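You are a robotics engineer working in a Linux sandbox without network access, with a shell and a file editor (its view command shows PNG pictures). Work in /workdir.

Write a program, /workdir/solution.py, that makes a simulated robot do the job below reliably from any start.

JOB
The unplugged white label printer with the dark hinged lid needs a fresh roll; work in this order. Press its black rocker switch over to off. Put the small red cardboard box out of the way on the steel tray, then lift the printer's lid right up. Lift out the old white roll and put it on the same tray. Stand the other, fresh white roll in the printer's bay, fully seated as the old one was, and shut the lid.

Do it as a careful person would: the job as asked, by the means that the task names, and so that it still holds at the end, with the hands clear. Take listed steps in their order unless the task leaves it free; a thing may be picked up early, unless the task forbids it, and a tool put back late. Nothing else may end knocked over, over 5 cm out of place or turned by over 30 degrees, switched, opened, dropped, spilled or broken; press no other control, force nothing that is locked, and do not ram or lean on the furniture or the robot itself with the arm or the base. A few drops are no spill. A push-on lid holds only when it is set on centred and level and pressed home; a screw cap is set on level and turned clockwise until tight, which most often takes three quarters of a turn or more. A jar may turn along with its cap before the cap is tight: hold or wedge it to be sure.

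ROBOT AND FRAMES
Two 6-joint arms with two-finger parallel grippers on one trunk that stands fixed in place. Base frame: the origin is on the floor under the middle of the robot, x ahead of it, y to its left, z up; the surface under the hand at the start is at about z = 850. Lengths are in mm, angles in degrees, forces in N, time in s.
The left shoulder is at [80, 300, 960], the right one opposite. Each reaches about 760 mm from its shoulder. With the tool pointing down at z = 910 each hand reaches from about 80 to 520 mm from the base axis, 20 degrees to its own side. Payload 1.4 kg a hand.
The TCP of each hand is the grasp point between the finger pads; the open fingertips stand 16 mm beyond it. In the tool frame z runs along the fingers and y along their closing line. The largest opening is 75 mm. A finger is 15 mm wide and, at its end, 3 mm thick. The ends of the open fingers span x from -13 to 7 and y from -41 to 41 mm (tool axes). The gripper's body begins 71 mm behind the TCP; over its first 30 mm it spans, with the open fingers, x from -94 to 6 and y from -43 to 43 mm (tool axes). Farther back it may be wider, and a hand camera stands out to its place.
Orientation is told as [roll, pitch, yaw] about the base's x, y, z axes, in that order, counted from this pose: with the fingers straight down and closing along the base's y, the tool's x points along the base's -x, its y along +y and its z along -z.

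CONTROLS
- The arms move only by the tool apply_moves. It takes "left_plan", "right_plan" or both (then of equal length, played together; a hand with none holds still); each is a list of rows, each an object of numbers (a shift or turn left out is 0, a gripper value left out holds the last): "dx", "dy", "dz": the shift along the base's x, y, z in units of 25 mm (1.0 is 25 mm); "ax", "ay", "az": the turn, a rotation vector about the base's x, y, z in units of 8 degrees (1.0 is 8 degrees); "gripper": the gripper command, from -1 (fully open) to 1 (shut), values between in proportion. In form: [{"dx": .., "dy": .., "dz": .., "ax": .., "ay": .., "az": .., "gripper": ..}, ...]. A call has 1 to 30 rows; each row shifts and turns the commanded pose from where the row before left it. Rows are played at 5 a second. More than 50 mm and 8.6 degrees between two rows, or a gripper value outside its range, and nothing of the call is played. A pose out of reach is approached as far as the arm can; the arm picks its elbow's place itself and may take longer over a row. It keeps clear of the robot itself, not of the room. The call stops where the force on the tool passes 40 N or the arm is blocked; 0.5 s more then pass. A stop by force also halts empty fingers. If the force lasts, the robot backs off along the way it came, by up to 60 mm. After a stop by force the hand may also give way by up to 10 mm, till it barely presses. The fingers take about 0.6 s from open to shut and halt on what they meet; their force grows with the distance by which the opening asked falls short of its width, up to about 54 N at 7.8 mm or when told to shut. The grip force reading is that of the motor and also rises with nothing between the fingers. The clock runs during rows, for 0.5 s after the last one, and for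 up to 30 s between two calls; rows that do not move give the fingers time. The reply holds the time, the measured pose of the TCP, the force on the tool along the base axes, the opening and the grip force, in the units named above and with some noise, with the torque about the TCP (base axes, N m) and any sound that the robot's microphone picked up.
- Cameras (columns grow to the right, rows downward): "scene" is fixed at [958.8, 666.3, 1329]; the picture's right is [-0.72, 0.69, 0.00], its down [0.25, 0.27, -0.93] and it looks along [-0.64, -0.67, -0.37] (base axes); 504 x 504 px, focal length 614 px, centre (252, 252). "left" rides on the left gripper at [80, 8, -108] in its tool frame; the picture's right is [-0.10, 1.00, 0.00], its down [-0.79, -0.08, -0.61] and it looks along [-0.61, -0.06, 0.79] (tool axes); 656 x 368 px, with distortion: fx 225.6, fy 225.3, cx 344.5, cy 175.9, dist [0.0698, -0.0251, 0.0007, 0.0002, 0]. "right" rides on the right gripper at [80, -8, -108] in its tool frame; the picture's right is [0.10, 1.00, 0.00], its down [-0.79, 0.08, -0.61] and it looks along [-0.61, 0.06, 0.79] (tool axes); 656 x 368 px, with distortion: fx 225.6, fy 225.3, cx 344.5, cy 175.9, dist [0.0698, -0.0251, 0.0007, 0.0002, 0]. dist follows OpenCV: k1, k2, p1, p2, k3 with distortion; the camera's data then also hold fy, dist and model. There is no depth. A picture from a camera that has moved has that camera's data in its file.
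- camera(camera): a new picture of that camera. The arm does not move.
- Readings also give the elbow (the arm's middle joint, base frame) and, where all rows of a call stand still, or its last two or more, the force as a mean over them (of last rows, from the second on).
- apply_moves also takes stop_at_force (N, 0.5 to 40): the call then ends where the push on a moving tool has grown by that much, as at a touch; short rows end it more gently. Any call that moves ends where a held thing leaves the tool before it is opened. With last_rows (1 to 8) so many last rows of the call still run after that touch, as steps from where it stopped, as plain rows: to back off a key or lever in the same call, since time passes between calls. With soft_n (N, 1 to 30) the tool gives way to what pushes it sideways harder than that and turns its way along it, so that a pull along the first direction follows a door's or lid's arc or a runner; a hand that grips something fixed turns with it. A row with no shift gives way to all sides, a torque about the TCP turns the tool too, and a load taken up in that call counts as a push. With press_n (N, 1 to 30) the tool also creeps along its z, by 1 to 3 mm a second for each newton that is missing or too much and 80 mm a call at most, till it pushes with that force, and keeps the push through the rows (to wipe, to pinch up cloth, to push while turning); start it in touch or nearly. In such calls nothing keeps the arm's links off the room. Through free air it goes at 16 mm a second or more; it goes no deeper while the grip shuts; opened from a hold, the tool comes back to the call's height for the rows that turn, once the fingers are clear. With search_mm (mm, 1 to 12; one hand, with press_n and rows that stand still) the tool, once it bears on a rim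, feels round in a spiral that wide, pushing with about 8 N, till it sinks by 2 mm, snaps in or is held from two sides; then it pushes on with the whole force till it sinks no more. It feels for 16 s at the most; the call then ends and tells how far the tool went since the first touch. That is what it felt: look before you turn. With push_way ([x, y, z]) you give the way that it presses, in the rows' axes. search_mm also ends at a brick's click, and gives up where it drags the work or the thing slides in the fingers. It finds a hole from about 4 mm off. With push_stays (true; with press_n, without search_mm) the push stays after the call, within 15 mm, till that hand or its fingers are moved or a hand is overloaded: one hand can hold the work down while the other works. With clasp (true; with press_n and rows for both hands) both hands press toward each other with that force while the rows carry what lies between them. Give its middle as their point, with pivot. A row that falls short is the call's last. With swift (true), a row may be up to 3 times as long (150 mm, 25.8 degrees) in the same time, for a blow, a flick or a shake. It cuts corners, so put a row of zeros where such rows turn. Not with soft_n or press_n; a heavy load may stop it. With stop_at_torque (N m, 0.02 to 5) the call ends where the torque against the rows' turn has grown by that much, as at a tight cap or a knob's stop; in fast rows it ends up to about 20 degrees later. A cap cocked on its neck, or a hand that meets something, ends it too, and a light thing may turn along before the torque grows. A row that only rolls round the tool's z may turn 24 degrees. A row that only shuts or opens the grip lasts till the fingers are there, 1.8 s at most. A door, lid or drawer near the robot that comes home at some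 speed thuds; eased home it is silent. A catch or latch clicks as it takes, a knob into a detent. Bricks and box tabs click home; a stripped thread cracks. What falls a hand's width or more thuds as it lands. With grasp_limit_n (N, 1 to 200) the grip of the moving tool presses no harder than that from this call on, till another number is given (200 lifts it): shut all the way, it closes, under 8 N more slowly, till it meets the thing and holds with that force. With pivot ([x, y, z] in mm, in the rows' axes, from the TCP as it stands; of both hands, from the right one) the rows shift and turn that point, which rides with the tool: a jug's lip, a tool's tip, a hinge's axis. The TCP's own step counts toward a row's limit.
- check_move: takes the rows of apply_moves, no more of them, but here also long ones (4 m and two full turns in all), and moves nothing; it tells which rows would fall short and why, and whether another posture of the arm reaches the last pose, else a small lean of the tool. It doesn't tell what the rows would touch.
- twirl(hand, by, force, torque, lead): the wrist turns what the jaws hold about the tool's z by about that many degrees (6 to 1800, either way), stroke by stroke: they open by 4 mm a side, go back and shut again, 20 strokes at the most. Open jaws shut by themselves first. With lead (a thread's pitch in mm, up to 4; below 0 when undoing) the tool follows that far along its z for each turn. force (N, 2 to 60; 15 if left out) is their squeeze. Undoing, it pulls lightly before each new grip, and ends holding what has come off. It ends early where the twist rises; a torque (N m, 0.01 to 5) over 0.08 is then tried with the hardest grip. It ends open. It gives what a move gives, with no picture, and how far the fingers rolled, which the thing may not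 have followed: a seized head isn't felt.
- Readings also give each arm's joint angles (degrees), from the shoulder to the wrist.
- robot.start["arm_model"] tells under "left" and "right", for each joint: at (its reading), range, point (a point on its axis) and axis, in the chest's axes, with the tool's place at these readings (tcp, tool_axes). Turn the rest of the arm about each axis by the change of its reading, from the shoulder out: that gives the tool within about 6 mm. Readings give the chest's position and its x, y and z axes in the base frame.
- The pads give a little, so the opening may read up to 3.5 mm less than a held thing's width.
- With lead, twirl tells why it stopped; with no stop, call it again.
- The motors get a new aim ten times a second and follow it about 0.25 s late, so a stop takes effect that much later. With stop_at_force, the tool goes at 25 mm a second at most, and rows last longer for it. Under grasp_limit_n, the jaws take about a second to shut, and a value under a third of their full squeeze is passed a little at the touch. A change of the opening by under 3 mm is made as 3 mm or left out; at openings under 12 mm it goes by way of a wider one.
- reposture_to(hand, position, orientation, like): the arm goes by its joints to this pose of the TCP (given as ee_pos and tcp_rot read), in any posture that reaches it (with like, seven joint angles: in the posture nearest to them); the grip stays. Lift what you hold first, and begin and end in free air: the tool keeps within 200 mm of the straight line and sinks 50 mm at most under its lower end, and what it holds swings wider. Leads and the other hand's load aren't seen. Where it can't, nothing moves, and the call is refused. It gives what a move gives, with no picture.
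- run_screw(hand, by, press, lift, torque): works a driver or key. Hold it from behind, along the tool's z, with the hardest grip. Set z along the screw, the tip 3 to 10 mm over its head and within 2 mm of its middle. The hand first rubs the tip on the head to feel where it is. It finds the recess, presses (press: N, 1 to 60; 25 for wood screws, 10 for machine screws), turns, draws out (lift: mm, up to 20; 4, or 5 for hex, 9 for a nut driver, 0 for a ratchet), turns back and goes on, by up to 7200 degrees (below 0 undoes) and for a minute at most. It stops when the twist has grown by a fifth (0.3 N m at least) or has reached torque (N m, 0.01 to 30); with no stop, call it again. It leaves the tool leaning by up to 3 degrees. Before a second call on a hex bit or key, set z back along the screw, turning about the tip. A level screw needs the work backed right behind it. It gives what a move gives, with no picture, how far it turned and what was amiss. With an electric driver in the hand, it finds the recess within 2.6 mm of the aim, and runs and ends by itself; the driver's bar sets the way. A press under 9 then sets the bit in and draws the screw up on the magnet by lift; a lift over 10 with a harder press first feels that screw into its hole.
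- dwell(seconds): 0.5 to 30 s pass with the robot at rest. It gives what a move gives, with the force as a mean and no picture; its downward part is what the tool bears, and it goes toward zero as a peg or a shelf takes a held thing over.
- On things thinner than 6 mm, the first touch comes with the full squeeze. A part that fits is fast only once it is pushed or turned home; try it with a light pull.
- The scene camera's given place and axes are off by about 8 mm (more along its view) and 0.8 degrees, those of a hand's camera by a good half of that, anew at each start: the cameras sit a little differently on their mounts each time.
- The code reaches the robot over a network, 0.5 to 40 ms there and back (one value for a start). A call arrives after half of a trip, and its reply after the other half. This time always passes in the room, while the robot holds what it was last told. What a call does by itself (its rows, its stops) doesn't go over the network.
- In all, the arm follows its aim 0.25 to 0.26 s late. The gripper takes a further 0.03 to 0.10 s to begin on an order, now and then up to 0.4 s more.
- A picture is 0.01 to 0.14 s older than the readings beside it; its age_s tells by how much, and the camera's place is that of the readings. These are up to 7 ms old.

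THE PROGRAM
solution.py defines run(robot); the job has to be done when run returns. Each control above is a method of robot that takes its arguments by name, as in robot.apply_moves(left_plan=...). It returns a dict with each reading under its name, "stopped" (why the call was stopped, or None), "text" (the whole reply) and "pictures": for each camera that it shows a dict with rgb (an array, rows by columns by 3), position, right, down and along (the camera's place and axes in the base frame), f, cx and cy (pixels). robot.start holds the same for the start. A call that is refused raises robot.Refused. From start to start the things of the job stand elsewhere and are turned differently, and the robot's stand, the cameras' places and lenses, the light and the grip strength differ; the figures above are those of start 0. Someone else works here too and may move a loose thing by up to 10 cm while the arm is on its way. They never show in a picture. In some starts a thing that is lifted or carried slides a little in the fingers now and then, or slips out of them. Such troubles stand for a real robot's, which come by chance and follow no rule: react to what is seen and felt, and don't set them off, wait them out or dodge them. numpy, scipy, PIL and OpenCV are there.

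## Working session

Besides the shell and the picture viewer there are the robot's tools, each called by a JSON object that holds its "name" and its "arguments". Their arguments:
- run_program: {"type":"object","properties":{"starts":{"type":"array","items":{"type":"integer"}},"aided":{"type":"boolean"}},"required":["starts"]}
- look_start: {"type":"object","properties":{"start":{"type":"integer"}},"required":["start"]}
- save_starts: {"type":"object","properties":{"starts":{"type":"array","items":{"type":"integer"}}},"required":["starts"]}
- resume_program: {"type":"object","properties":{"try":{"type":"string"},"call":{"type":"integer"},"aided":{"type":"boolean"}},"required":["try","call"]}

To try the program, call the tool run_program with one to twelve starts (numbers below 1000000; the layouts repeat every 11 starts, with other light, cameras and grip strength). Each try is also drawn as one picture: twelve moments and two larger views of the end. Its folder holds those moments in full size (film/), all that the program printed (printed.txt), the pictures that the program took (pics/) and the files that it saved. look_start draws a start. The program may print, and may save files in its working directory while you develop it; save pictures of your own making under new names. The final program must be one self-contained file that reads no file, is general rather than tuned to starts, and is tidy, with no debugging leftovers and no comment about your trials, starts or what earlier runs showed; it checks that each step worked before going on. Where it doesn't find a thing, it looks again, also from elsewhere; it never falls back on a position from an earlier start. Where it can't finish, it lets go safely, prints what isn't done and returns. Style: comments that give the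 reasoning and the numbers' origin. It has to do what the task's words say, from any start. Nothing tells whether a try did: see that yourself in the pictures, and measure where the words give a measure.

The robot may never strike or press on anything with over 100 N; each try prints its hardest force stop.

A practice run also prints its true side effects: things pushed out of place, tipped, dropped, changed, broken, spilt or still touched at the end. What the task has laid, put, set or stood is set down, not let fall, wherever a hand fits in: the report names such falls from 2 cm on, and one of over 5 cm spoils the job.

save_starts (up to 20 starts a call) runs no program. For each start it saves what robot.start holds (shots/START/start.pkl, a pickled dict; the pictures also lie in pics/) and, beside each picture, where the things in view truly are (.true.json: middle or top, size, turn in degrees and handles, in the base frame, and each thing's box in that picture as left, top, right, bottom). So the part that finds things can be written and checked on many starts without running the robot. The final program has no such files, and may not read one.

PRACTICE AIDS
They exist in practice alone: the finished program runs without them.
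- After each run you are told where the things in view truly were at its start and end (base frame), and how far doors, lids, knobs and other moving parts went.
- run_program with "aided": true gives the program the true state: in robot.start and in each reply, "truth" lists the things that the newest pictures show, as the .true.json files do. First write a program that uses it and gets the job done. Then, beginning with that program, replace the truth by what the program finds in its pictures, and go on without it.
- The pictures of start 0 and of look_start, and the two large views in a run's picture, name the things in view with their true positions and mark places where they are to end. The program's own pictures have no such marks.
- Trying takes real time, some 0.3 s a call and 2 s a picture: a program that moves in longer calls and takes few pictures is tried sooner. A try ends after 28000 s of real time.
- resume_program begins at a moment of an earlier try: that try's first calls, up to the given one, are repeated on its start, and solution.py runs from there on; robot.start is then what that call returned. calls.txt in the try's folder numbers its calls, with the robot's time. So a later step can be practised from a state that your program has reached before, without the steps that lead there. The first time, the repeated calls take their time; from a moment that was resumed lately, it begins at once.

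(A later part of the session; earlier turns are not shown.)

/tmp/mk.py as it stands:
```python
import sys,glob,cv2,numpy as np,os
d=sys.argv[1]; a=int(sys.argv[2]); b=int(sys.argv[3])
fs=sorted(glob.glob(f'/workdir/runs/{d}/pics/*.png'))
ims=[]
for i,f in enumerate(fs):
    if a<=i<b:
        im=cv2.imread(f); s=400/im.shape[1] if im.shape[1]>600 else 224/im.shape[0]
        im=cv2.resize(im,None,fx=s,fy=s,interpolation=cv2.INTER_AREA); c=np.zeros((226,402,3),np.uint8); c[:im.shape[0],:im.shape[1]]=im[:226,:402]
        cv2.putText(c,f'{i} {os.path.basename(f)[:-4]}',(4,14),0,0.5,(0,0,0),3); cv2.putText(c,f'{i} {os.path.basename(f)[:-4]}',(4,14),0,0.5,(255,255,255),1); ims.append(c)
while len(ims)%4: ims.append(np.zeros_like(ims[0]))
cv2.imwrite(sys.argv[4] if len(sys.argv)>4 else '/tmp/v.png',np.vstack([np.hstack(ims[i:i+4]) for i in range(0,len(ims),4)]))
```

{"name": "run_program", "arguments": {"starts": [660000,663455,666910,670365,673820,677275,680730,684185,687640,691095,694550], "aided": false}}

```text
start 660000: the program ran to its end; ended at 305 s after 167 calls; force stops 0; side effects: none; picture: runs/026_start660000/film.png
truly, at the start (base frame, mm): label printer power switch middle [562.0, -127.0, 888.0], turned to 7.0 degrees (shut -7.0, open 7.0); spare parts box middle [513.0, 5.0, 984.0], turned 111.0 degrees; steel tray middle [501.0, 279.0, 862.0], turned -175.0 degrees; label printer lid middle [520.0, 13.0, 959.0], turned to -0.0 degrees (shut 0.0, open 100.0); label roll middle [514.0, 12.0, 932.0], turned 157.0 degrees; label roll middle [515.0, -196.0, 873.0], turned -174.0 degrees; label roll bay top [520.0, 15.0, 909.0], turned 0.0 degrees; label printer print key middle [528.0, -133.0, 882.0], slid to -0.0 (shut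 0.0, open 3.0); label printer middle [520.0, -40.0, 890.0], turned 0.0 degrees; label printer cord middle [544.0, 108.0, 890.0]; green-capped vial middle [706.0, -328.0, 869.0], turned -99.0 degrees; yellow-capped vial middle [706.0, -356.0, 869.0], turned -86.0 degrees; red vial rack middle [720.0, -300.0, 858.0], turned -90.0 degrees; label drawer middle [674.0, -240.0, 721.0], slid to 0.0 (shut 0.0, open 458.0); white-capped microtube middle [706.0, -478.0, 873.0], turned -103.0 degrees; crimp-top vial middle [706.0, -128.0, 869.0], turned -90.0 degrees
truly, at the end (base frame, mm): label printer power switch middle [562.0, -127.0, 888.0], turned to -7.0 degrees (shut -7.0, open 7.0); spare parts box middle [507.0, 208.0, 861.0], turned 169.0 degrees; steel tray middle [501.0, 279.0, 862.0], turned -175.0 degrees; label printer lid middle [520.0, 13.0, 959.0], turned to -0.0 degrees (shut 0.0, open 100.0); label roll middle [493.0, 328.0, 875.0], turned 157.0 degrees; label roll bay top [520.0, 15.0, 909.0], turned 0.0 degrees; label printer print key middle [528.0, -133.0, 882.0], slid to -0.0 (shut 0.0, open 3.0); label printer cord middle [544.0, 108.0, 890.0]; label printer middle [520.0, -40.0, 890.0], turned 0.0 degrees; label printer plug middle [620.0, 110.0, 872.0], turned -89.0 degrees; green-capped vial middle [706.0, -300.0, 869.0], turned -94.0 degrees; green-capped vial middle [706.0, -272.0, 869.0], turned -81.0 degrees; green-capped vial middle [706.0, -328.0, 869.0], turned -99.0 degrees; green-capped vial middle [706.0, -244.0, 869.0], turned -105.0 degrees; yellow-capped vial middle [706.0, -356.0, 869.0], turned -86.0 degrees; red vial rack middle [720.0, -300.0, 858.0], turned -90.0 degrees
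truly, parts that move: label printer power switch turns from -7 (shut) to 7 (open) degrees: 7 at the start, -7 to 7 on the way, -7 at the end; label printer lid turns from 0 (shut) to 100 (open) degrees: -0 at the start, -0 to 100 on the way, -0 at the end; label printer print key slides from 0 (shut) to 3 (open) mm: -0 at the start, -0 to -0 on the way, -0 at the end; label drawer slides from 0 (shut) to 458 (open) mm: 0 at the start, 0 to 0 on the way, 0 at the end; vial drawer slides from 0 (shut) to 458 (open) mm: 0 at the start, 0 to 0 on the way, 0 at the end; filter drawer slides from 0 (shut) to 458 (open) mm: 0 at the start, 0 to 0 on the way, 0 at the end
Done: the printer is off and shut, with the fresh roll in it.

start 663455: the program ran to its end; ended at 323 s after 161 calls; force stops 0; side effects: none; picture: runs/026_start663455/film.png
truly, at the start (base frame, mm): label printer power switch middle [512.0, -177.0, 888.0], turned to 7.0 degrees (shut -7.0, open 7.0); spare parts box middle [469.0, -27.0, 984.0], turned 59.0 degrees; steel tray middle [476.0, 253.0, 862.0], turned -15.0 degrees; label printer lid middle [470.0, -37.0, 959.0], turned to -0.0 degrees (shut 0.0, open 100.0); label roll middle [470.0, -35.0, 932.0], turned 0.0 degrees; label roll middle [582.0, -305.0, 873.0], turned -97.0 degrees; label roll bay top [470.0, -35.0, 909.0], turned 0.0 degrees; label printer print key middle [478.0, -183.0, 882.0], slid to -0.0 (shut 0.0, open 3.0); label printer middle [470.0, -90.0, 890.0], turned 0.0 degrees; green-capped vial middle [656.0, -294.0, 869.0], turned -105.0 degrees; green-capped vial middle [656.0, -322.0, 869.0], turned -81.0 degrees; green-capped vial middle [656.0, -350.0, 869.0], turned -94.0 degrees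; green-capped vial middle [656.0, -378.0, 869.0], turned -99.0 degrees; red vial rack middle [670.0, -350.0, 858.0], turned -90.0 degrees; label drawer middle [624.0, -290.0, 721.0], slid to 0.0 (shut 0.0, open 458.0); yellow-capped vial middle [656.0, -406.0, 869.0], turned -86.0 degrees
truly, at the end (base frame, mm): label printer power switch middle [512.0, -177.0, 888.0], turned to -7.0 degrees (shut -7.0, open 7.0); spare parts box middle [459.0, 189.0, 861.0], turned 51.0 degrees; steel tray middle [476.0, 253.0, 862.0], turned -15.0 degrees; label printer lid middle [470.0, -37.0, 959.0], turned to -0.0 degrees (shut 0.0, open 100.0); label roll middle [456.0, 332.0, 875.0], turned -5.0 degrees; label roll bay top [470.0, -35.0, 909.0], turned 0.0 degrees; label printer print key middle [478.0, -183.0, 882.0], slid to -0.0 (shut 0.0, open 3.0); label printer middle [470.0, -90.0, 890.0], turned 0.0 degrees; label printer cord middle [494.0, 58.0, 890.0]; green-capped vial middle [656.0, -294.0, 869.0], turned -105.0 degrees; green-capped vial middle [656.0, -322.0, 869.0], turned -81.0 degrees; green-capped vial middle [656.0, -350.0, 869.0], turned -94.0 degrees; green-capped vial middle [656.0, -378.0, 869.0], turned -99.0 degrees; tablet dish middle [655.0, 330.0, 857.0], turned -90.0 degrees; label printer plug middle [570.0, 60.0, 872.0], turned -89.0 degrees; yellow-capped vial middle [656.0, -406.0, 869.0], turned -86.0 degrees
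truly, parts that move: label printer power switch turns from -7 (shut) to 7 (open) degrees: 7 at the start, -7 to 7 on the way, -7 at the end; label printer lid turns from 0 (shut) to 100 (open) degrees: -0 at the start, -0 to 100 on the way, -0 at the end; label printer print key slides from 0 (shut) to 3 (open) mm: -0 at the start, -0 to -0 on the way, -0 at the end; label drawer slides from 0 (shut) to 458 (open) mm: 0 at the start, 0 to 0 on the way, 0 at the end; vial drawer slides from 0 (shut) to 458 (open) mm: 0 at the start, 0 to 0 on the way, 0 at the end; filter drawer slides from 0 (shut) to 458 (open) mm: 0 at the start, 0 to 0 on the way, 0 at the end; analytical balance tare button slides from 0 (shut) to 2 (open) mm: -0 at the start, -0 to -0 on the way, -0 at the end
Done: the printer is off and shut, with the fresh roll in it.

start 666910: the program ran to its end; ended at 304 s after 171 calls; force stops 0; side effects: none; picture: runs/026_start666910/film.png
truly, at the start (base frame, mm): label printer power switch middle [562.0, -227.0, 888.0], turned to 7.0 degrees (shut -7.0, open 7.0); spare parts box middle [504.0, -96.0, 984.0], turned 23.0 degrees; steel tray middle [468.0, 160.0, 862.0], turned 179.0 degrees; label printer lid middle [520.0, -87.0, 959.0], turned to -0.0 degrees (shut 0.0, open 100.0); label roll middle [593.0, -299.0, 873.0], turned 176.0 degrees; label roll bay top [520.0, -85.0, 909.0], turned 0.0 degrees; label printer print key middle [528.0, -233.0, 882.0], slid to -0.0 (shut 0.0, open 3.0); label printer middle [520.0, -140.0, 890.0], turned 0.0 degrees; tablet middle [698.0, 292.0, 857.0], turned 53.0 degrees; tablet middle [698.0, 266.0, 857.0], turned -46.0 degrees; tablet dish middle [705.0, 280.0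, 857.0], turned -90.0 degrees; crimp-top vial middle [706.0, -228.0, 869.0], turned -90.0 degrees; tablet middle [712.0, 279.0, 857.0], turned 36.0 degrees; label drawer middle [674.0, -340.0, 721.0], slid to 0.0 (shut 0.0, open 458.0); crimp-top vial middle [706.0, -200.0, 869.0], turned -90.0 degrees; label printer cord middle [544.0, 8.0, 890.0]
truly, at the end (base frame, mm): label printer power switch middle [562.0, -227.0, 888.0], turned to -7.0 degrees (shut -7.0, open 7.0); spare parts box middle [466.0, 90.0, 861.0], turned 41.0 degrees; steel tray middle [468.0, 160.0, 862.0], turned 179.0 degrees; label printer lid middle [520.0, -87.0, 959.0], turned to 0.1 degrees (shut 0.0, open 100.0); label roll middle [437.0, 206.0, 875.0], turned -86.0 degrees; label roll middle [528.0, -82.0, 932.0], turned -159.0 degrees; label roll bay top [520.0, -85.0, 909.0], turned 0.0 degrees; label printer print key middle [528.0, -233.0, 882.0], slid to -0.0 (shut 0.0, open 3.0); label printer middle [520.0, -140.0, 890.0], turned 0.0 degrees; label printer cord middle [544.0, 8.0, 890.0]; tablet middle [698.0, 292.0, 857.0], turned 53.0 degrees; tablet middle [698.0, 266.0, 857.0], turned -46.0 degrees; green-capped vial middle [706.0, -344.0, 869.0], turned -105.0 degrees; crimp-top vial middle [706.0, -228.0, 869.0], turned -90.0 degrees; green-capped vial middle [706.0, -372.0, 869.0], turned -81.0 degrees; tablet dish middle [705.0, 280.0, 857.0], turned -90.0 degrees
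truly, parts that move: label printer power switch turns from -7 (shut) to 7 (open) degrees: 7 at the start, -7 to 7 on the way, -7 at the end; label printer lid turns from 0 (shut) to 100 (open) degrees: -0 at the start, -0 to 100 on the way, 0.1 at the end; label printer print key slides from 0 (shut) to 3 (open) mm: -0 at the start, -0 to -0 on the way, -0 at the end; label drawer slides from 0 (shut) to 458 (open) mm: 0 at the start, 0 to 0 on the way, 0 at the end; vial drawer slides from 0 (shut) to 458 (open) mm: 0 at the start, 0 to 0 on the way, 0 at the end
Done: the printer is off and shut, with the fresh roll in it.

start 670365: the program ran to its end; ended at 301 s after 163 calls; force stops 0; side effects: none; picture: runs/026_start670365/film.png
truly, at the start (base frame, mm): label printer power switch middle [562.0, -177.0, 888.0], turned to 7.0 degrees (shut -7.0, open 7.0); spare parts box middle [530.0, -28.0, 984.0], turned -41.0 degrees; steel tray middle [509.0, 250.0, 862.0], turned 153.0 degrees; label printer lid middle [520.0, -37.0, 959.0], turned to -0.0 degrees (shut 0.0, open 100.0); label roll middle [557.0, -283.0, 873.0], turned -164.0 degrees; label roll bay top [520.0, -35.0, 909.0], turned 0.0 degrees; label printer print key middle [528.0, -183.0, 882.0], slid to -0.0 (shut 0.0, open 3.0); label printer middle [520.0, -90.0, 890.0], turned 0.0 degrees; label printer cord middle [544.0, 59.0, 888.0]; green-capped vial middle [706.0, -294.0, 869.0], turned -105.0 degrees; tablet dish middle [705.0, 330.0, 857.0], turned -90.0 degrees; label drawer middle [674.0, -290.0, 721.0], slid to 0.0 (shut 0.0, open 458.0); vial drawer middle [674.0, 270.0, 721.0], slid to 0.0 (shut 0.0, open 458.0); red vial rack middle [720.0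, -350.0, 858.0], turned -90.0 degrees; label printer plug middle [620.0, 60.0, 872.0], turned -89.0 degrees; crimp-top vial middle [706.0, -178.0, 869.0], turned -90.0 degrees
truly, at the end (base frame, mm): label printer power switch middle [562.0, -177.0, 888.0], turned to -7.0 degrees (shut -7.0, open 7.0); spare parts box middle [465.0, 228.0, 861.0], turned -11.0 degrees; steel tray middle [509.0, 250.0, 862.0], turned 153.0 degrees; label printer lid middle [520.0, -37.0, 959.0], turned to -0.0 degrees (shut 0.0, open 100.0); label roll middle [503.0, 311.0, 875.0], turned -10.0 degrees; label roll bay top [520.0, -35.0, 909.0], turned 0.0 degrees; label printer print key middle [528.0, -183.0, 882.0], slid to -0.0 (shut 0.0, open 3.0); label printer middle [520.0, -90.0, 890.0], turned 0.0 degrees; label printer cord middle [544.0, 59.0, 888.0]; green-capped vial middle [706.0, -294.0, 869.0], turned -105.0 degrees; green-capped vial middle [706.0, -322.0, 869.0], turned -81.0 degrees; label printer plug middle [620.0, 60.0, 872.0], turned -89.0 degrees; green-capped vial middle [706.0, -350.0, 869.0], turned -94.0 degrees; tablet dish middle [705.0, 330.0, 857.0], turned -90.0 degrees; green-capped vial middle [706.0, -378.0, 869.0], turned -99.0 degrees; yellow-capped vial middle [706.0, -406.0, 869.0], turned -86.0 degrees
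truly, parts that move: label printer power switch turns from -7 (shut) to 7 (open) degrees: 7 at the start, -7 to 7 on the way, -7 at the end; label printer lid turns from 0 (shut) to 100 (open) degrees: -0 at the start, -0 to 100 on the way, -0 at the end; label printer print key slides from 0 (shut) to 3 (open) mm: -0 at the start, -0 to -0 on the way, -0 at the end; label drawer slides from 0 (shut) to 458 (open) mm: 0 at the start, 0 to 0 on the way, 0 at the end; vial drawer slides from 0 (shut) to 458 (open) mm: 0 at the start, 0 to 0 on the way, 0 at the end; filter drawer slides from 0 (shut) to 458 (open) mm: 0 at the start, 0 to 0 on the way, 0 at the end; analytical balance tare button slides from 0 (shut) to 2 (open) mm: -0 at the start, -0 to -0 on the way, -0 at the end
Done: the printer is off and shut, with the fresh roll in it.

start 673820: the program ran to its end; ended at 328 s after 164 calls; force stops 0; side effects: none; picture: runs/026_start673820/film.png
truly, at the start (base frame, mm): label printer power switch middle [562.0, -227.0, 888.0], turned to 7.0 degrees (shut -7.0, open 7.0); spare parts box middle [543.0, -100.0, 984.0], turned -106.0 degrees; steel tray middle [520.0, 180.0, 862.0], turned 0.0 degrees; label printer lid middle [520.0, -87.0, 959.0], turned to -0.0 degrees (shut 0.0, open 100.0); label roll middle [577.0, -334.0, 873.0], turned 75.0 degrees; label roll bay top [520.0, -85.0, 909.0], turned 0.0 degrees; label printer print key middle [528.0, -233.0, 882.0], slid to -0.0 (shut 0.0, open 3.0); label printer middle [520.0, -140.0, 890.0], turned 0.0 degrees; tablet dish middle [705.0, 280.0, 857.0], turned -90.0 degrees; crimp-top vial middle [706.0, -228.0, 869.0], turned -90.0 degrees; label drawer middle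 [674.0, -340.0, 721.0], slid to 0.0 (shut 0.0, open 458.0); crimp-top vial middle [706.0, -200.0, 869.0], turned -90.0 degrees; label printer cord middle [544.0, 9.0, 889.0]; vial drawer middle [674.0, 220.0, 721.0], slid to 0.0 (shut 0.0, open 458.0); crimp-top vial middle [706.0, -172.0, 869.0], turned -90.0 degrees; red vial rack middle [720.0, -400.0, 858.0], turned -90.0 degrees
truly, at the end (base frame, mm): label printer power switch middle [562.0, -227.0, 888.0], turned to -7.0 degrees (shut -7.0, open 7.0); spare parts box middle [484.0, 112.0, 861.0], turned -139.0 degrees; steel tray middle [520.0, 180.0, 862.0], turned 0.0 degrees; label printer lid middle [520.0, -87.0, 959.0], turned to -0.0 degrees (shut 0.0, open 100.0); label roll middle [491.0, 224.0, 875.0], turned -109.0 degrees; label roll middle [521.0, -87.0, 932.0], turned 105.0 degrees; label roll bay top [520.0, -85.0, 909.0], turned 0.0 degrees; label printer print key middle [528.0, -233.0, 882.0], slid to -0.0 (shut 0.0, open 3.0); label printer middle [520.0, -140.0, 890.0], turned 0.0 degrees; label printer cord middle [544.0, 9.0, 889.0]; green-capped vial middle [706.0, -344.0, 869.0], turned -105.0 degrees; crimp-top vial middle [706.0, -228.0, 869.0], turned -90.0 degrees; tablet dish middle [705.0, 280.0, 857.0], turned -90.0 degrees; green-capped vial middle [706.0, -372.0, 869.0], turned -81.0 degrees; tablet middle [712.0, 279.0, 857.0], turned 36.0 degrees; crimp-top vial middle [706.0, -200.0, 869.0], turned -90.0 degrees
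truly, parts that move: label printer power switch turns from -7 (shut) to 7 (open) degrees: 7 at the start, -7 to 7 on the way, -7 at the end; label printer lid turns from 0 (shut) to 100 (open) degrees: -0 at the start, -0 to 100 on the way, -0 at the end; label printer print key slides from 0 (shut) to 3 (open) mm: -0 at the start, -0 to -0 on the way, -0 at the end; label drawer slides from 0 (shut) to 458 (open) mm: 0 at the start, 0 to 0 on the way, 0 at the end; vial drawer slides from 0 (shut) to 458 (open) mm: 0 at the start, 0 to 0 on the way, 0 at the end; filter drawer slides from 0 (shut) to 458 (open) mm: 0 at the start, 0 to 0 on the way, 0 at the end; analytical balance tare button slides from 0 (shut) to 2 (open) mm: -0 at the start, -0 to -0 on the way, -0 at the end
Done: the printer is off and shut, with the fresh roll in it.

start 677275: the program ran to its end; ended at 300 s after 161 calls; force stops 0; side effects: none; picture: runs/026_start677275/film.png
truly, at the start (base frame, mm): label printer power switch middle [562.0, -227.0, 888.0], turned to 7.0 degrees (shut -7.0, open 7.0); spare parts box middle [520.0, -73.0, 984.0], turned 33.0 degrees; steel tray middle [502.0, 179.0, 862.0], turned 95.0 degrees; label printer lid middle [520.0, -87.0, 959.0], turned to -0.0 degrees (shut 0.0, open 100.0); label roll middle [567.0, -328.0, 873.0], turned -156.0 degrees; label roll bay top [520.0, -85.0, 909.0], turned 0.0 degrees; label printer print key middle [528.0, -233.0, 882.0], slid to -0.0 (shut 0.0, open 3.0); label printer middle [520.0, -140.0, 890.0], turned 0.0 degrees; green-capped vial middle [706.0, -344.0, 869.0], turned -105.0 degrees; crimp-top vial middle [706.0, -228.0, 869.0], turned -90.0 degrees; green-capped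 vial middle [706.0, -372.0, 869.0], turned -81.0 degrees; crimp-top vial middle [706.0, -200.0, 869.0], turned -90.0 degrees; label drawer middle [674.0, -340.0, 721.0], slid to 0.0 (shut 0.0, open 458.0); crimp-top vial middle [706.0, -172.0, 869.0], turned -90.0 degrees; black vial rack middle [720.0, -200.0, 858.0], turned -90.0 degrees; label printer cord middle [544.0, 8.0, 890.0]
truly, at the end (base frame, mm): label printer power switch middle [562.0, -227.0, 888.0], turned to -7.0 degrees (shut -7.0, open 7.0); spare parts box middle [448.0, 141.0, 861.0], turned 50.0 degrees; steel tray middle [502.0, 179.0, 862.0], turned 95.0 degrees; label printer lid middle [520.0, -87.0, 959.0], turned to -0.0 degrees (shut 0.0, open 100.0); label roll middle [558.0, 153.0, 875.0], turned -32.0 degrees; label roll bay top [520.0, -85.0, 909.0], turned 0.0 degrees; label printer print key middle [528.0, -233.0, 882.0], slid to -0.0 (shut 0.0, open 3.0); label printer middle [520.0, -140.0, 890.0], turned 0.0 degrees; label printer cord middle [544.0, 8.0, 890.0]; tablet middle [698.0, 292.0, 857.0], turned 53.0 degrees; green-capped vial middle [706.0, -344.0, 869.0], turned -105.0 degrees; tablet middle [698.0, 266.0, 857.0], turned -46.0 degrees; green-capped vial middle [706.0, -372.0, 869.0], turned -81.0 degrees; crimp-top vial middle [706.0, -228.0, 869.0], turned -90.0 degrees; tablet dish middle [705.0, 280.0, 857.0], turned -90.0 degrees; green-capped vial middle [706.0, -400.0, 869.0], turned -94.0 degrees
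truly, parts that move: label printer power switch turns from -7 (shut) to 7 (open) degrees: 7 at the start, -7 to 7 on the way, -7 at the end; label printer lid turns from 0 (shut) to 100 (open) degrees: -0 at the start, -0 to 100 on the way, -0 at the end; label printer print key slides from 0 (shut) to 3 (open) mm: -0 at the start, -0 to -0 on the way, -0 at the end; label drawer slides from 0 (shut) to 458 (open) mm: 0 at the start, 0 to 0 on the way, 0 at the end; vial drawer slides from 0 (shut) to 458 (open) mm: 0 at the start, 0 to 0 on the way, 0 at the end; filter drawer slides from 0 (shut) to 458 (open) mm: 0 at the start, 0 to 0 on the way, 0 at the end; analytical balance tare button slides from 0 (shut) to 2 (open) mm: -0 at the start, -0 to -0 on the way, -0 at the end
Done: the printer is off and shut, with the fresh roll in it.

start 680730: the program ran to its end; ended at 355 s after 196 calls; force stops 0; side effects: none; picture: runs/026_start680730/film.png
truly, at the start (base frame, mm): label printer power switch middle [612.0, -177.0, 888.0], turned to 7.0 degrees (shut -7.0, open 7.0); spare parts box middle [582.0, -20.0, 984.0], turned -46.0 degrees; steel tray middle [555.0, 207.0, 862.0], turned -92.0 degrees; label printer lid middle [570.0, -37.0, 959.0], turned to -0.0 degrees (shut 0.0, open 100.0); label roll middle [586.0, -273.0, 873.0], turned 126.0 degrees; label roll bay top [570.0, -35.0, 909.0], turned 0.0 degrees; label printer print key middle [578.0, -183.0, 882.0], slid to -0.0 (shut 0.0, open 3.0); label printer middle [570.0, -90.0, 890.0], turned 0.0 degrees; label printer cord middle [594.0, 58.0, 890.0]; tablet middle [748.0, 316.0, 857.0], turned -46.0 degrees; tablet middle [748.0, 342.0, 857.0], turned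 53.0 degrees; tablet dish middle [755.0, 330.0, 857.0], turned -90.0 degrees; label printer plug middle [670.0, 60.0, 872.0], turned -89.0 degrees; tablet middle [762.0, 329.0, 857.0], turned 36.0 degrees; vial drawer middle [724.0, 270.0, 721.0], slid to 0.0 (shut 0.0, open 458.0); label drawer middle [724.0, -290.0, 721.0], slid to 0.0 (shut 0.0, open 458.0)
truly, at the end (base frame, mm): label printer power switch middle [612.0, -177.0, 888.0], turned to -7.0 degrees (shut -7.0, open 7.0); spare parts box middle [520.0, 211.0, 861.0], turned -10.0 degrees; steel tray middle [555.0, 207.0, 862.0], turned -92.0 degrees; label printer lid middle [570.0, -37.0, 959.0], turned to -0.0 degrees (shut 0.0, open 100.0); label roll middle [632.0, 177.0, 875.0], turned -3.0 degrees; label roll bay top [570.0, -35.0, 909.0], turned 0.0 degrees; label printer print key middle [578.0, -183.0, 882.0], slid to -0.0 (shut 0.0, open 3.0); label printer middle [570.0, -90.0, 890.0], turned 0.0 degrees; label printer cord middle [594.0, 58.0, 890.0]; label printer plug middle [670.0, 60.0, 872.0], turned -89.0 degrees; green-capped vial middle [756.0, -294.0, 869.0], turned -105.0 degrees; green-capped vial middle [756.0, -322.0, 869.0], turned -81.0 degrees; tablet middle [748.0, 316.0, 857.0], turned -46.0 degrees; green-capped vial middle [756.0, -350.0, 869.0], turned -94.0 degrees; tablet middle [748.0, 342.0, 857.0], turned 53.0 degrees; green-capped vial middle [756.0, -378.0, 869.0], turned -99.0 degrees
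truly, parts that move: label printer power switch turns from -7 (shut) to 7 (open) degrees: 7 at the start, -7 to 7 on the way, -7 at the end; label printer lid turns from 0 (shut) to 100 (open) degrees: -0 at the start, -0 to 100 on the way, -0 at the end; label printer print key slides from 0 (shut) to 3 (open) mm: -0 at the start, -0 to -0 on the way, -0 at the end; vial drawer slides from 0 (shut) to 458 (open) mm: 0 at the start, 0 to 0 on the way, 0 at the end; label drawer slides from 0 (shut) to 458 (open) mm: 0 at the start, 0 to 0 on the way, 0 at the end
Done: the printer is off and shut, with the fresh roll in it.

start 684185: the program ran to its end; ended at 316 s after 160 calls; force stops 0; side effects: none; picture: runs/026_start684185/film.png
truly, at the start (base frame, mm): label printer power switch middle [512.0, -127.0, 888.0], turned to 7.0 degrees (shut -7.0, open 7.0); spare parts box middle [485.0, 26.0, 984.0], turned -107.0 degrees; steel tray middle [453.0, 266.0, 862.0], turned 89.0 degrees; label printer lid middle [470.0, 13.0, 959.0], turned to -0.0 degrees (shut 0.0, open 100.0); label roll middle [474.0, 23.0, 932.0], turned 114.0 degrees; label roll middle [538.0, -268.0, 873.0], turned 122.0 degrees; label roll bay top [470.0, 15.0, 909.0], turned 0.0 degrees; label printer print key middle [478.0, -133.0, 882.0], slid to -0.0 (shut 0.0, open 3.0); label printer cord middle [494.0, 108.0, 890.0]; label printer plug middle [570.0, 110.0, 872.0], turned -89.0 degrees; green-capped vial middle [656.0, -300.0, 869.0], turned -94.0 degrees; green-capped vial middle [656.0, -328.0, 869.0], turned -99.0 degrees; green-capped vial middle [656.0, -272.0, 869.0], turned -81.0 degrees; yellow-capped vial middle [656.0, -356.0,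 869.0], turned -86.0 degrees; green-capped vial middle [656.0, -244.0, 869.0], turned -105.0 degrees; tablet dish middle [655.0, 380.0, 857.0], turned -90.0 degrees
truly, at the end (base frame, mm): label printer power switch middle [512.0, -127.0, 888.0], turned to -7.0 degrees (shut -7.0, open 7.0); spare parts box middle [383.0, 242.0, 861.0], turned -119.0 degrees; steel tray middle [453.0, 266.0, 862.0], turned 89.0 degrees; label printer lid middle [470.0, 13.0, 959.0], turned to -0.0 degrees (shut 0.0, open 100.0); label roll middle [533.0, 261.0, 875.0], turned 84.0 degrees; label roll bay top [470.0, 15.0, 909.0], turned 0.0 degrees; label printer print key middle [478.0, -133.0, 882.0], slid to -0.0 (shut 0.0, open 3.0); label printer cord middle [494.0, 108.0, 890.0]; label printer plug middle [570.0, 110.0, 872.0], turned -89.0 degrees; label printer middle [470.0, -40.0, 890.0], turned 0.0 degrees; green-capped vial middle [656.0, -300.0, 869.0], turned -94.0 degrees; green-capped vial middle [656.0, -328.0, 869.0], turned -99.0 degrees; green-capped vial middle [656.0, -272.0, 869.0], turned -81.0 degrees; yellow-capped vial middle [656.0, -356.0, 869.0], turned -86.0 degrees; green-capped vial middle [656.0, -244.0, 869.0], turned -105.0 degrees; tablet dish middle [655.0, 380.0, 857.0], turned -90.0 degrees
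truly, parts that move: label printer power switch turns from -7 (shut) to 7 (open) degrees: 7 at the start, -7 to 7 on the way, -7 at the end; label printer lid turns from 0 (shut) to 100 (open) degrees: -0 at the start, -0 to 100 on the way, -0 at the end; label printer print key slides from 0 (shut) to 3 (open) mm: -0 at the start, -0 to -0 on the way, -0 at the end; vial drawer slides from 0 (shut) to 458 (open) mm: 0 at the start, 0 to 0 on the way, 0 at the end; filter drawer slides from 0 (shut) to 458 (open) mm: 0 at the start, 0 to 0 on the way, 0 at the end; analytical balance tare button slides from 0 (shut) to 2 (open) mm: -0 at the start, -0 to -0 on the way, -0 at the end
Done: the printer is off and shut, with the fresh roll in it.

start 687640: the program ran to its end; ended at 315 s after 162 calls; force stops 0; side effects: none; picture: runs/026_start687640/film.png
truly, at the start (base frame, mm): label printer power switch middle [512.0, -127.0, 888.0], turned to 7.0 degrees (shut -7.0, open 7.0); spare parts box middle [454.0, 10.0, 984.0], turned -114.0 degrees; steel tray middle [482.0, 298.0, 862.0], turned -166.0 degrees; label printer lid middle [470.0, 13.0, 959.0], turned to -0.0 degrees (shut 0.0, open 100.0); label roll middle [474.0, 19.0, 932.0], turned -114.0 degrees; label roll middle [555.0, -195.0, 873.0], turned -86.0 degrees; label roll bay top [470.0, 15.0, 909.0], turned 0.0 degrees; label printer print key middle [478.0, -133.0, 882.0], slid to -0.0 (shut 0.0, open 3.0); green-capped vial middle [656.0, -244.0, 869.0], turned -105.0 degrees; label printer cord middle [494.0, 108.0, 890.0]; red vial rack middle [670.0, -300.0, 858.0], turned -90.0 degrees; label printer middle [470.0, -40.0, 890.0], turned 0.0 degrees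; label drawer middle [624.0, -240.0, 721.0], slid to 0.0 (shut 0.0, open 458.0); crimp-top vial middle [656.0, -128.0, 869.0], turned -90.0 degrees; white-capped microtube middle [656.0, -478.0, 873.0], turned -103.0 degrees; label printer plug middle [570.0, 110.0, 872.0], turned -89.0 degrees
truly, at the end (base frame, mm): label printer power switch middle [512.0, -127.0, 888.0], turned to -7.0 degrees (shut -7.0, open 7.0); spare parts box middle [463.0, 224.0, 861.0], turned -130.0 degrees; steel tray middle [482.0, 298.0, 862.0], turned -167.0 degrees; label printer lid middle [470.0, 13.0, 959.0], turned to -0.0 degrees (shut 0.0, open 100.0); label roll middle [470.0, 344.0, 875.0], turned -129.0 degrees; label roll bay top [470.0, 15.0, 909.0], turned 0.0 degrees; label printer print key middle [478.0, -133.0, 882.0], slid to -0.0 (shut 0.0, open 3.0); label printer cord middle [494.0, 108.0, 890.0]; label printer plug middle [570.0, 110.0, 872.0], turned -89.0 degrees; label printer middle [470.0, -40.0, 890.0], turned 0.0 degrees; green-capped vial middle [656.0, -300.0, 869.0], turned -94.0 degrees; green-capped vial middle [656.0, -328.0, 869.0], turned -99.0 degrees; green-capped vial middle [656.0, -272.0, 869.0], turned -81.0 degrees; yellow-capped vial middle [656.0, -356.0, 869.0], turned -86.0 degrees; green-capped vial middle [656.0, -244.0, 869.0], turned -105.0 degrees; tablet middle [648.0, 366.0, 857.0], turned -46.0 degrees
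truly, parts that move: label printer power switch turns from -7 (shut) to 7 (open) degrees: 7 at the start, -7 to 7 on the way, -7 at the end; label printer lid turns from 0 (shut) to 100 (open) degrees: -0 at the start, -0 to 100 on the way, -0 at the end; label printer print key slides from 0 (shut) to 3 (open) mm: -0 at the start, -0 to -0 on the way, -0 at the end; label drawer slides from 0 (shut) to 458 (open) mm: 0 at the start, 0 to 0 on the way, 0 at the end; vial drawer slides from 0 (shut) to 458 (open) mm: 0 at the start, 0 to 0 on the way, 0 at the end; analytical balance tare button slides from 0 (shut) to 2 (open) mm: -0 at the start, -0 to -0 on the way, -0 at the end
Done: the printer is off and shut, with the fresh roll in it.

start 691095: the program ran to its end; ended at 321 s after 171 calls; force stops 0; side effects: none; picture: runs/026_start691095/film.png
truly, at the start (base frame, mm): label printer power switch middle [562.0, -177.0, 888.0], turned to 7.0 degrees (shut -7.0, open 7.0); spare parts box middle [542.0, -30.0, 984.0], turned -71.0 degrees; steel tray middle [520.0, 230.0, 862.0], turned 0.0 degrees; label printer lid middle [520.0, -37.0, 959.0], turned to -0.0 degrees (shut 0.0, open 100.0); label roll middle [527.0, -40.0, 932.0], turned -90.0 degrees; label roll middle [615.0, -343.0, 873.0], turned 175.0 degrees; label roll bay top [520.0, -35.0, 909.0], turned 0.0 degrees; label printer print key middle [528.0, -183.0, 882.0], slid to -0.0 (shut 0.0, open 3.0); label printer middle [520.0, -90.0, 890.0], turned 0.0 degrees; label printer cord middle [544.0, 59.0, 889.0]; green-capped vial middle [706.0, -294.0, 869.0], turned -105.0 degrees; green-capped vial middle [706.0, -322.0, 869.0], turned -81.0 degrees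; tablet dish middle [705.0, 330.0, 857.0], turned -90.0 degrees; green-capped vial middle [706.0, -350.0, 869.0], turned -94.0 degrees; green-capped vial middle [706.0, -378.0, 869.0], turned -99.0 degrees; label drawer middle [674.0, -290.0, 721.0], slid to 0.0 (shut 0.0, open 458.0)
truly, at the end (base frame, mm): label printer power switch middle [562.0, -177.0, 888.0], turned to -7.0 degrees (shut -7.0, open 7.0); spare parts box middle [526.0, 304.0, 861.0], turned 0.0 degrees; steel tray middle [520.0, 230.0, 862.0], turned 0.0 degrees; label printer lid middle [520.0, -37.0, 959.0], turned to -0.0 degrees (shut 0.0, open 100.0); label roll middle [499.0, 194.0, 875.0], turned -80.0 degrees; label roll middle [523.0, -34.0, 932.0], turned -145.0 degrees; label roll bay top [520.0, -35.0, 909.0], turned 0.0 degrees; label printer print key middle [528.0, -183.0, 882.0], slid to -0.0 (shut 0.0, open 3.0); label printer middle [520.0, -90.0, 890.0], turned 0.0 degrees; label printer cord middle [544.0, 59.0, 889.0]; green-capped vial middle [706.0, -294.0, 869.0], turned -105.0 degrees; green-capped vial middle [706.0, -322.0, 869.0], turned -81.0 degrees; label printer plug middle [620.0, 60.0, 872.0], turned -89.0 degrees; green-capped vial middle [706.0, -350.0, 869.0], turned -94.0 degrees; tablet dish middle [705.0, 330.0, 857.0], turned -90.0 degrees; green-capped vial middle [706.0, -378.0, 869.0], turned -99.0 degrees
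truly, parts that move: label printer power switch turns from -7 (shut) to 7 (open) degrees: 7 at the start, -7 to 7 on the way, -7 at the end; label printer lid turns from 0 (shut) to 100 (open) degrees: -0 at the start, -0 to 100 on the way, -0 at the end; label printer print key slides from 0 (shut) to 3 (open) mm: -0 at the start, -0 to -0 on the way, -0 at the end; label drawer slides from 0 (shut) to 458 (open) mm: 0 at the start, 0 to 0 on the way, 0 at the end; vial drawer slides from 0 (shut) to 458 (open) mm: 0 at the start, 0 to 0 on the way, 0 at the end; filter drawer slides from 0 (shut) to 458 (open) mm: 0 at the start, 0 to 0 on the way, 0 at the end
Done: the printer is off and shut, with the fresh roll in it.

start 694550: the program ran to its end; ended at 350 s after 186 calls; force stops 0; side effects: none; picture: runs/026_start694550/film.png
truly, at the start (base frame, mm): label printer power switch middle [562.0, -127.0, 888.0], turned to 7.0 degrees (shut -7.0, open 7.0); spare parts box middle [530.0, 16.0, 984.0], turned 82.0 degrees; steel tray middle [482.0, 305.0, 862.0], turned 1.0 degrees; label printer lid middle [520.0, 13.0, 959.0], turned to -0.0 degrees (shut 0.0, open 100.0); label roll middle [513.0, 19.0, 932.0], turned 139.0 degrees; label roll middle [637.0, -174.0, 873.0], turned 178.0 degrees; label roll bay top [520.0, 15.0, 909.0], turned 0.0 degrees; label printer print key middle [528.0, -133.0, 882.0], slid to -0.0 (shut 0.0, open 3.0); label printer middle [520.0, -40.0, 890.0], turned 0.0 degrees; label printer cord middle [544.0, 108.0, 890.0]; green-capped vial middle [706.0, -300.0, 869.0], turned -94.0 degrees; green-capped vial middle [706.0, -328.0, 869.0], turned -99.0 degrees; green-capped vial middle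 [706.0, -272.0, 869.0], turned -81.0 degrees; yellow-capped vial middle [706.0, -356.0, 869.0], turned -86.0 degrees; green-capped vial middle [706.0, -244.0, 869.0], turned -105.0 degrees; red vial rack middle [720.0, -300.0, 858.0], turned -90.0 degrees
truly, at the end (base frame, mm): label printer power switch middle [562.0, -127.0, 888.0], turned to -7.0 degrees (shut -7.0, open 7.0); spare parts box middle [493.0, 382.0, 861.0], turned 10.0 degrees; steel tray middle [482.0, 305.0, 862.0], turned 1.0 degrees; label printer lid middle [520.0, 13.0, 959.0], turned to -0.0 degrees (shut 0.0, open 100.0); label roll middle [458.0, 266.0, 875.0], turned 119.0 degrees; label roll bay top [520.0, 15.0, 909.0], turned 0.0 degrees; label printer print key middle [528.0, -133.0, 882.0], slid to -0.0 (shut 0.0, open 3.0); label printer cord middle [544.0, 108.0, 890.0]; label printer middle [520.0, -40.0, 890.0], turned 0.0 degrees; label printer plug middle [620.0, 110.0, 872.0], turned -89.0 degrees; green-capped vial middle [706.0, -300.0, 869.0], turned -94.0 degrees; green-capped vial middle [706.0, -272.0, 869.0], turned -81.0 degrees; green-capped vial middle [706.0, -328.0, 869.0], turned -99.0 degrees; green-capped vial middle [706.0, -244.0, 869.0], turned -105.0 degrees; yellow-capped vial middle [706.0, -356.0, 869.0], turned -86.0 degrees; tablet dish middle [705.0, 380.0, 857.0], turned -90.0 degrees
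truly, parts that move: label printer power switch turns from -7 (shut) to 7 (open) degrees: 7 at the start, -7 to 7 on the way, -7 at the end; label printer lid turns from 0 (shut) to 100 (open) degrees: -0 at the start, -0 to 100 on the way, -0 at the end; label printer print key slides from 0 (shut) to 3 (open) mm: -0 at the start, -0 to -0 on the way, -0 at the end; analytical balance tare button slides from 0 (shut) to 2 (open) mm: -0 at the start, -0 to -0 on the way, -0 at the end; vial drawer slides from 0 (shut) to 458 (open) mm: 0 at the start, 0 to 0 on the way, 0 at the end; filter drawer slides from 0 (shut) to 458 (open) mm: 0 at the start, 0 to 0 on the way, 0 at the end
Done: the printer is off and shut, with the fresh roll in it.
```

```bash
cd /workdir/runs; python - <<'E'
import glob,cv2,numpy as np,os
ims=[]
for d in sorted(glob.glob('026_*')):
    fs=sorted(glob.glob(d+'/pics/*.png')); f=fs[-7]; im=cv2.imread(f)
    c=cv2.resize(im[0:200,210:470],None,fx=1.2,fy=1.2,interpolation=cv2.INTER_CUBIC)
    t=d.split('start')[1]+' '+os.path.basename(f)[:-4]
    cv2.putText(c,t,(4,16),0,0.5,(0,0,0),3); cv2.putText(c,t,(4,16),0,0.5,(255,255,255),1); ims.append(c)
    print(t,''.join(os.path.basename(x)[4] for x in fs),len(fs))
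ims.append(np.zeros_like(ims[0]))
cv2.imwrite('/tmp/v.png',np.vstack([np.hstack(ims[i:i+4]) for i in range(0,12,4)]))
E
python /tmp/mk.py 026_start680730 9 41 /tmp/v2.png; python -c "
import cv2; im=cv2.imread('/tmp/v2.png'); cv2.imwrite('/tmp/v2.png',cv2.resize(im,None,fx=.75,fy=.75,interpolation=cv2.INTER_AREA))"
```

```text
660000 170_right lrsrslrrrrrllllllllllrllllllrrrrrrllllll 40
663455 168_right lrsrslrrrrrrrrrrllllllrlllllrrrrrrllllll 40
666910 178_right lrsrslrrrrrrrrrrrrrrrrrrrrrrrrrrrrrrrrrrr 41
670365 166_right lrsrslrrrrrslllllrrrrrrlllllrrrrrrrrrrrr 40
673820 173_right lrsrslrrrrrsrrrrrrrrrrrrrrsllllllrrrrrrrrrrrr 45
677275 169_right lrsrslrrrrrsrrrrrrrrrrrlllllrrrrrrrrrrrr 40
680730 207_right lrsrslrrrrrsllllllllllrrrrrrrslllllrrrrrrrrrrrr 47
684185 164_right lrsrslrrrrrrrrrrllllllrllllrrrrrrllllll 39
687640 166_right lrsrslrrrrrrrrrrlllllrlllllrrrrrrllllll 39
691095 180_right lrsrslrrrrrslllllrrrrrrrrrrrrsllrsrrrrrrrrrrr 45
694550 194_right lrsrslrrrrrrrrrlllllllllllrlllllrrrrrrrllllll 45
```

View /tmp/v.png

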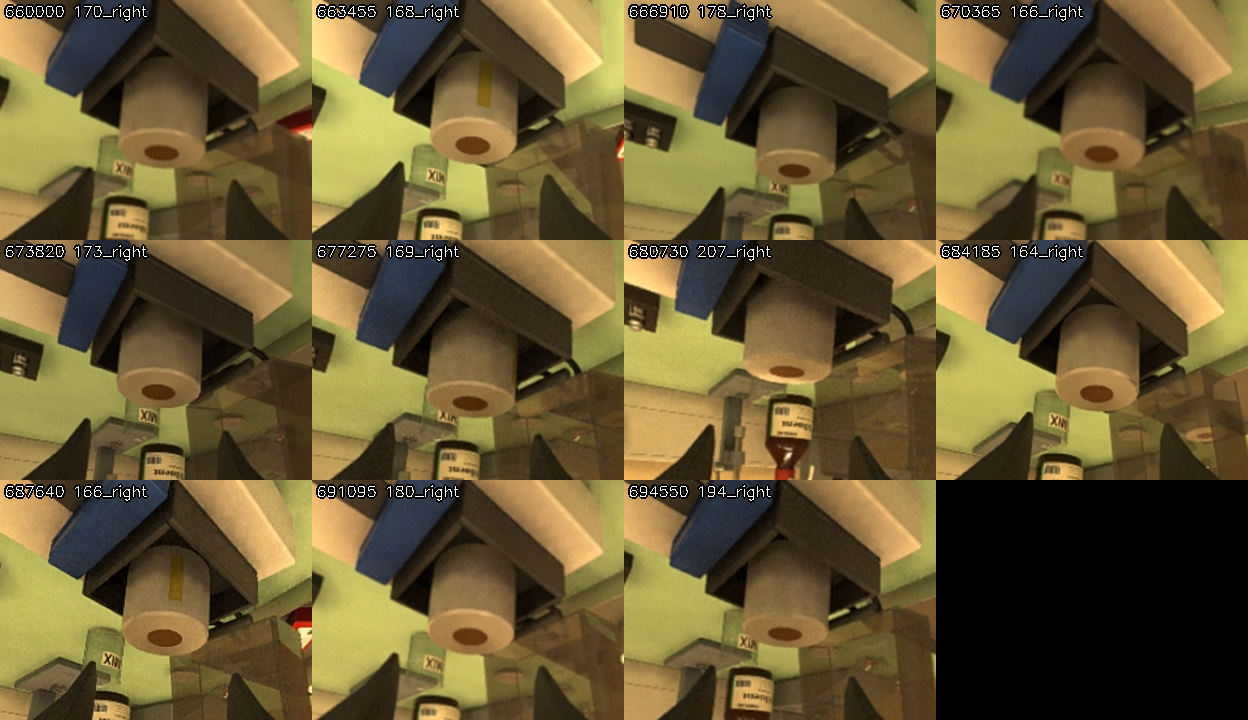

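View /tmp/v2.png

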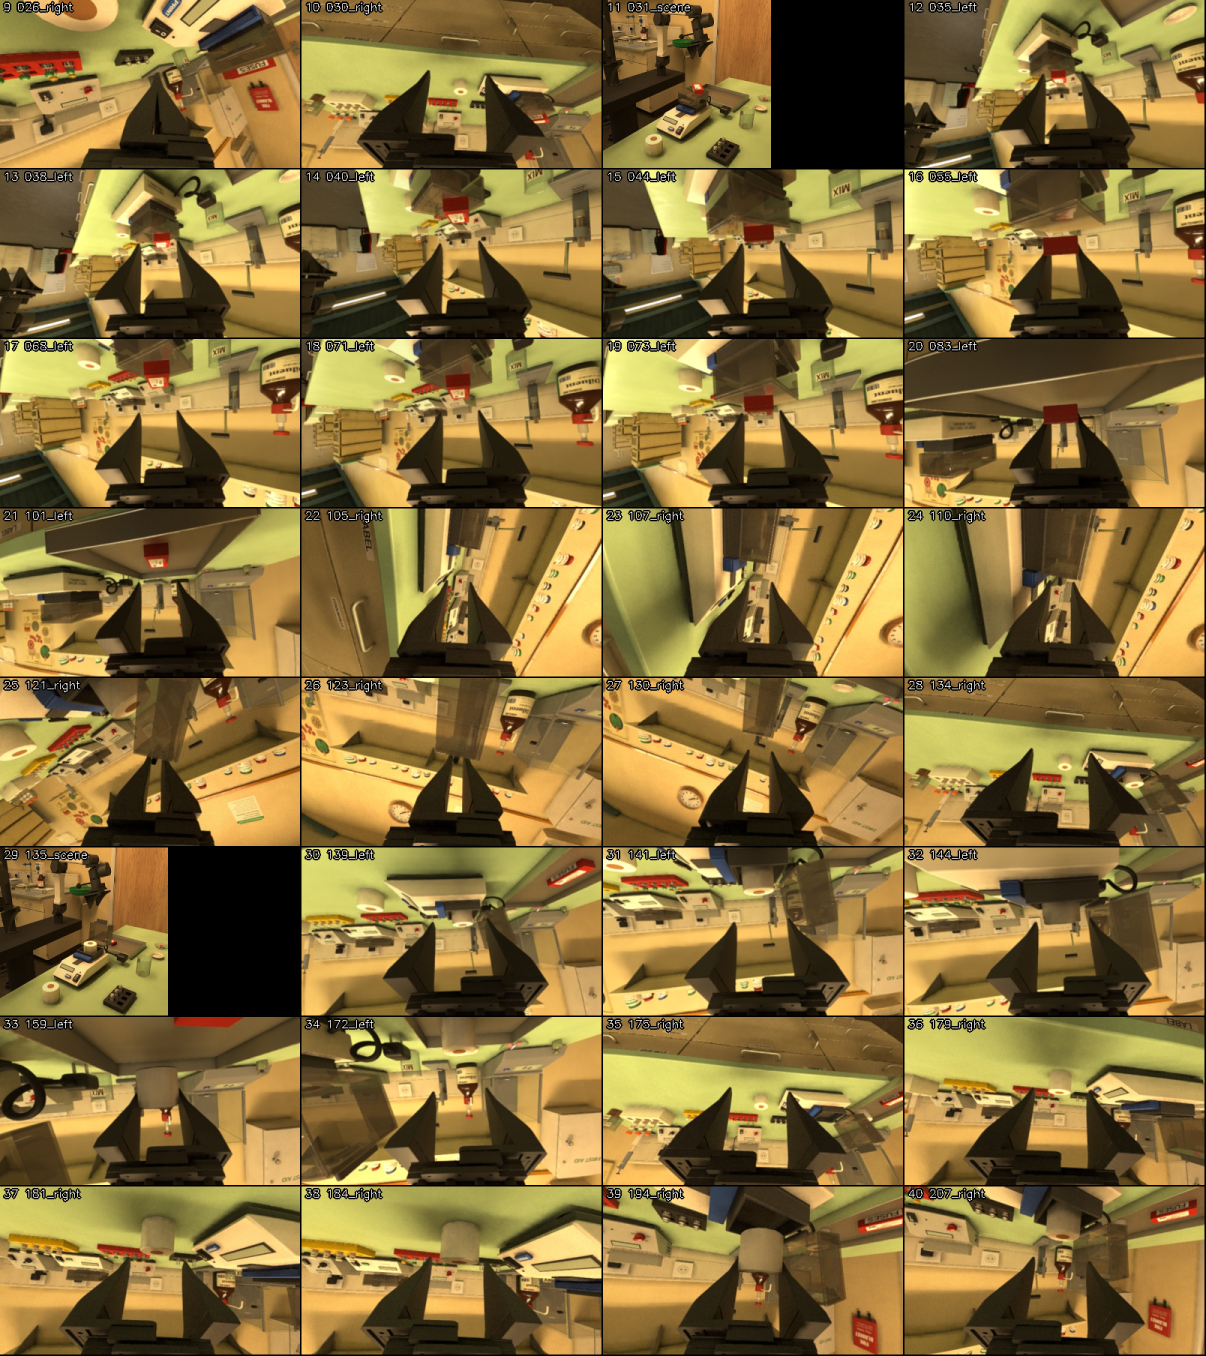

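```bash
cd /workdir/runs; python /tmp/mk.py 026_start691095 23 35 /tmp/a.png; python /tmp/mk.py 026_start673820 11 35 /tmp/b.png; python -c "
import cv2,numpy as np; im=np.vstack([cv2.imread('/tmp/a.png'),cv2.imread('/tmp/b.png')]); cv2.imwrite('/tmp/v.png',cv2.resize(im,None,fx=.7,fy=.7,interpolation=cv2.INTER_AREA))"; md5sum /workdir/solution.py 026_start660000/solution.py
```

```text
01511215ec66d06fd7577f8c842063f3  /workdir/solution.py
01511215ec66d06fd7577f8c842063f3  026_start660000/solution.py
```

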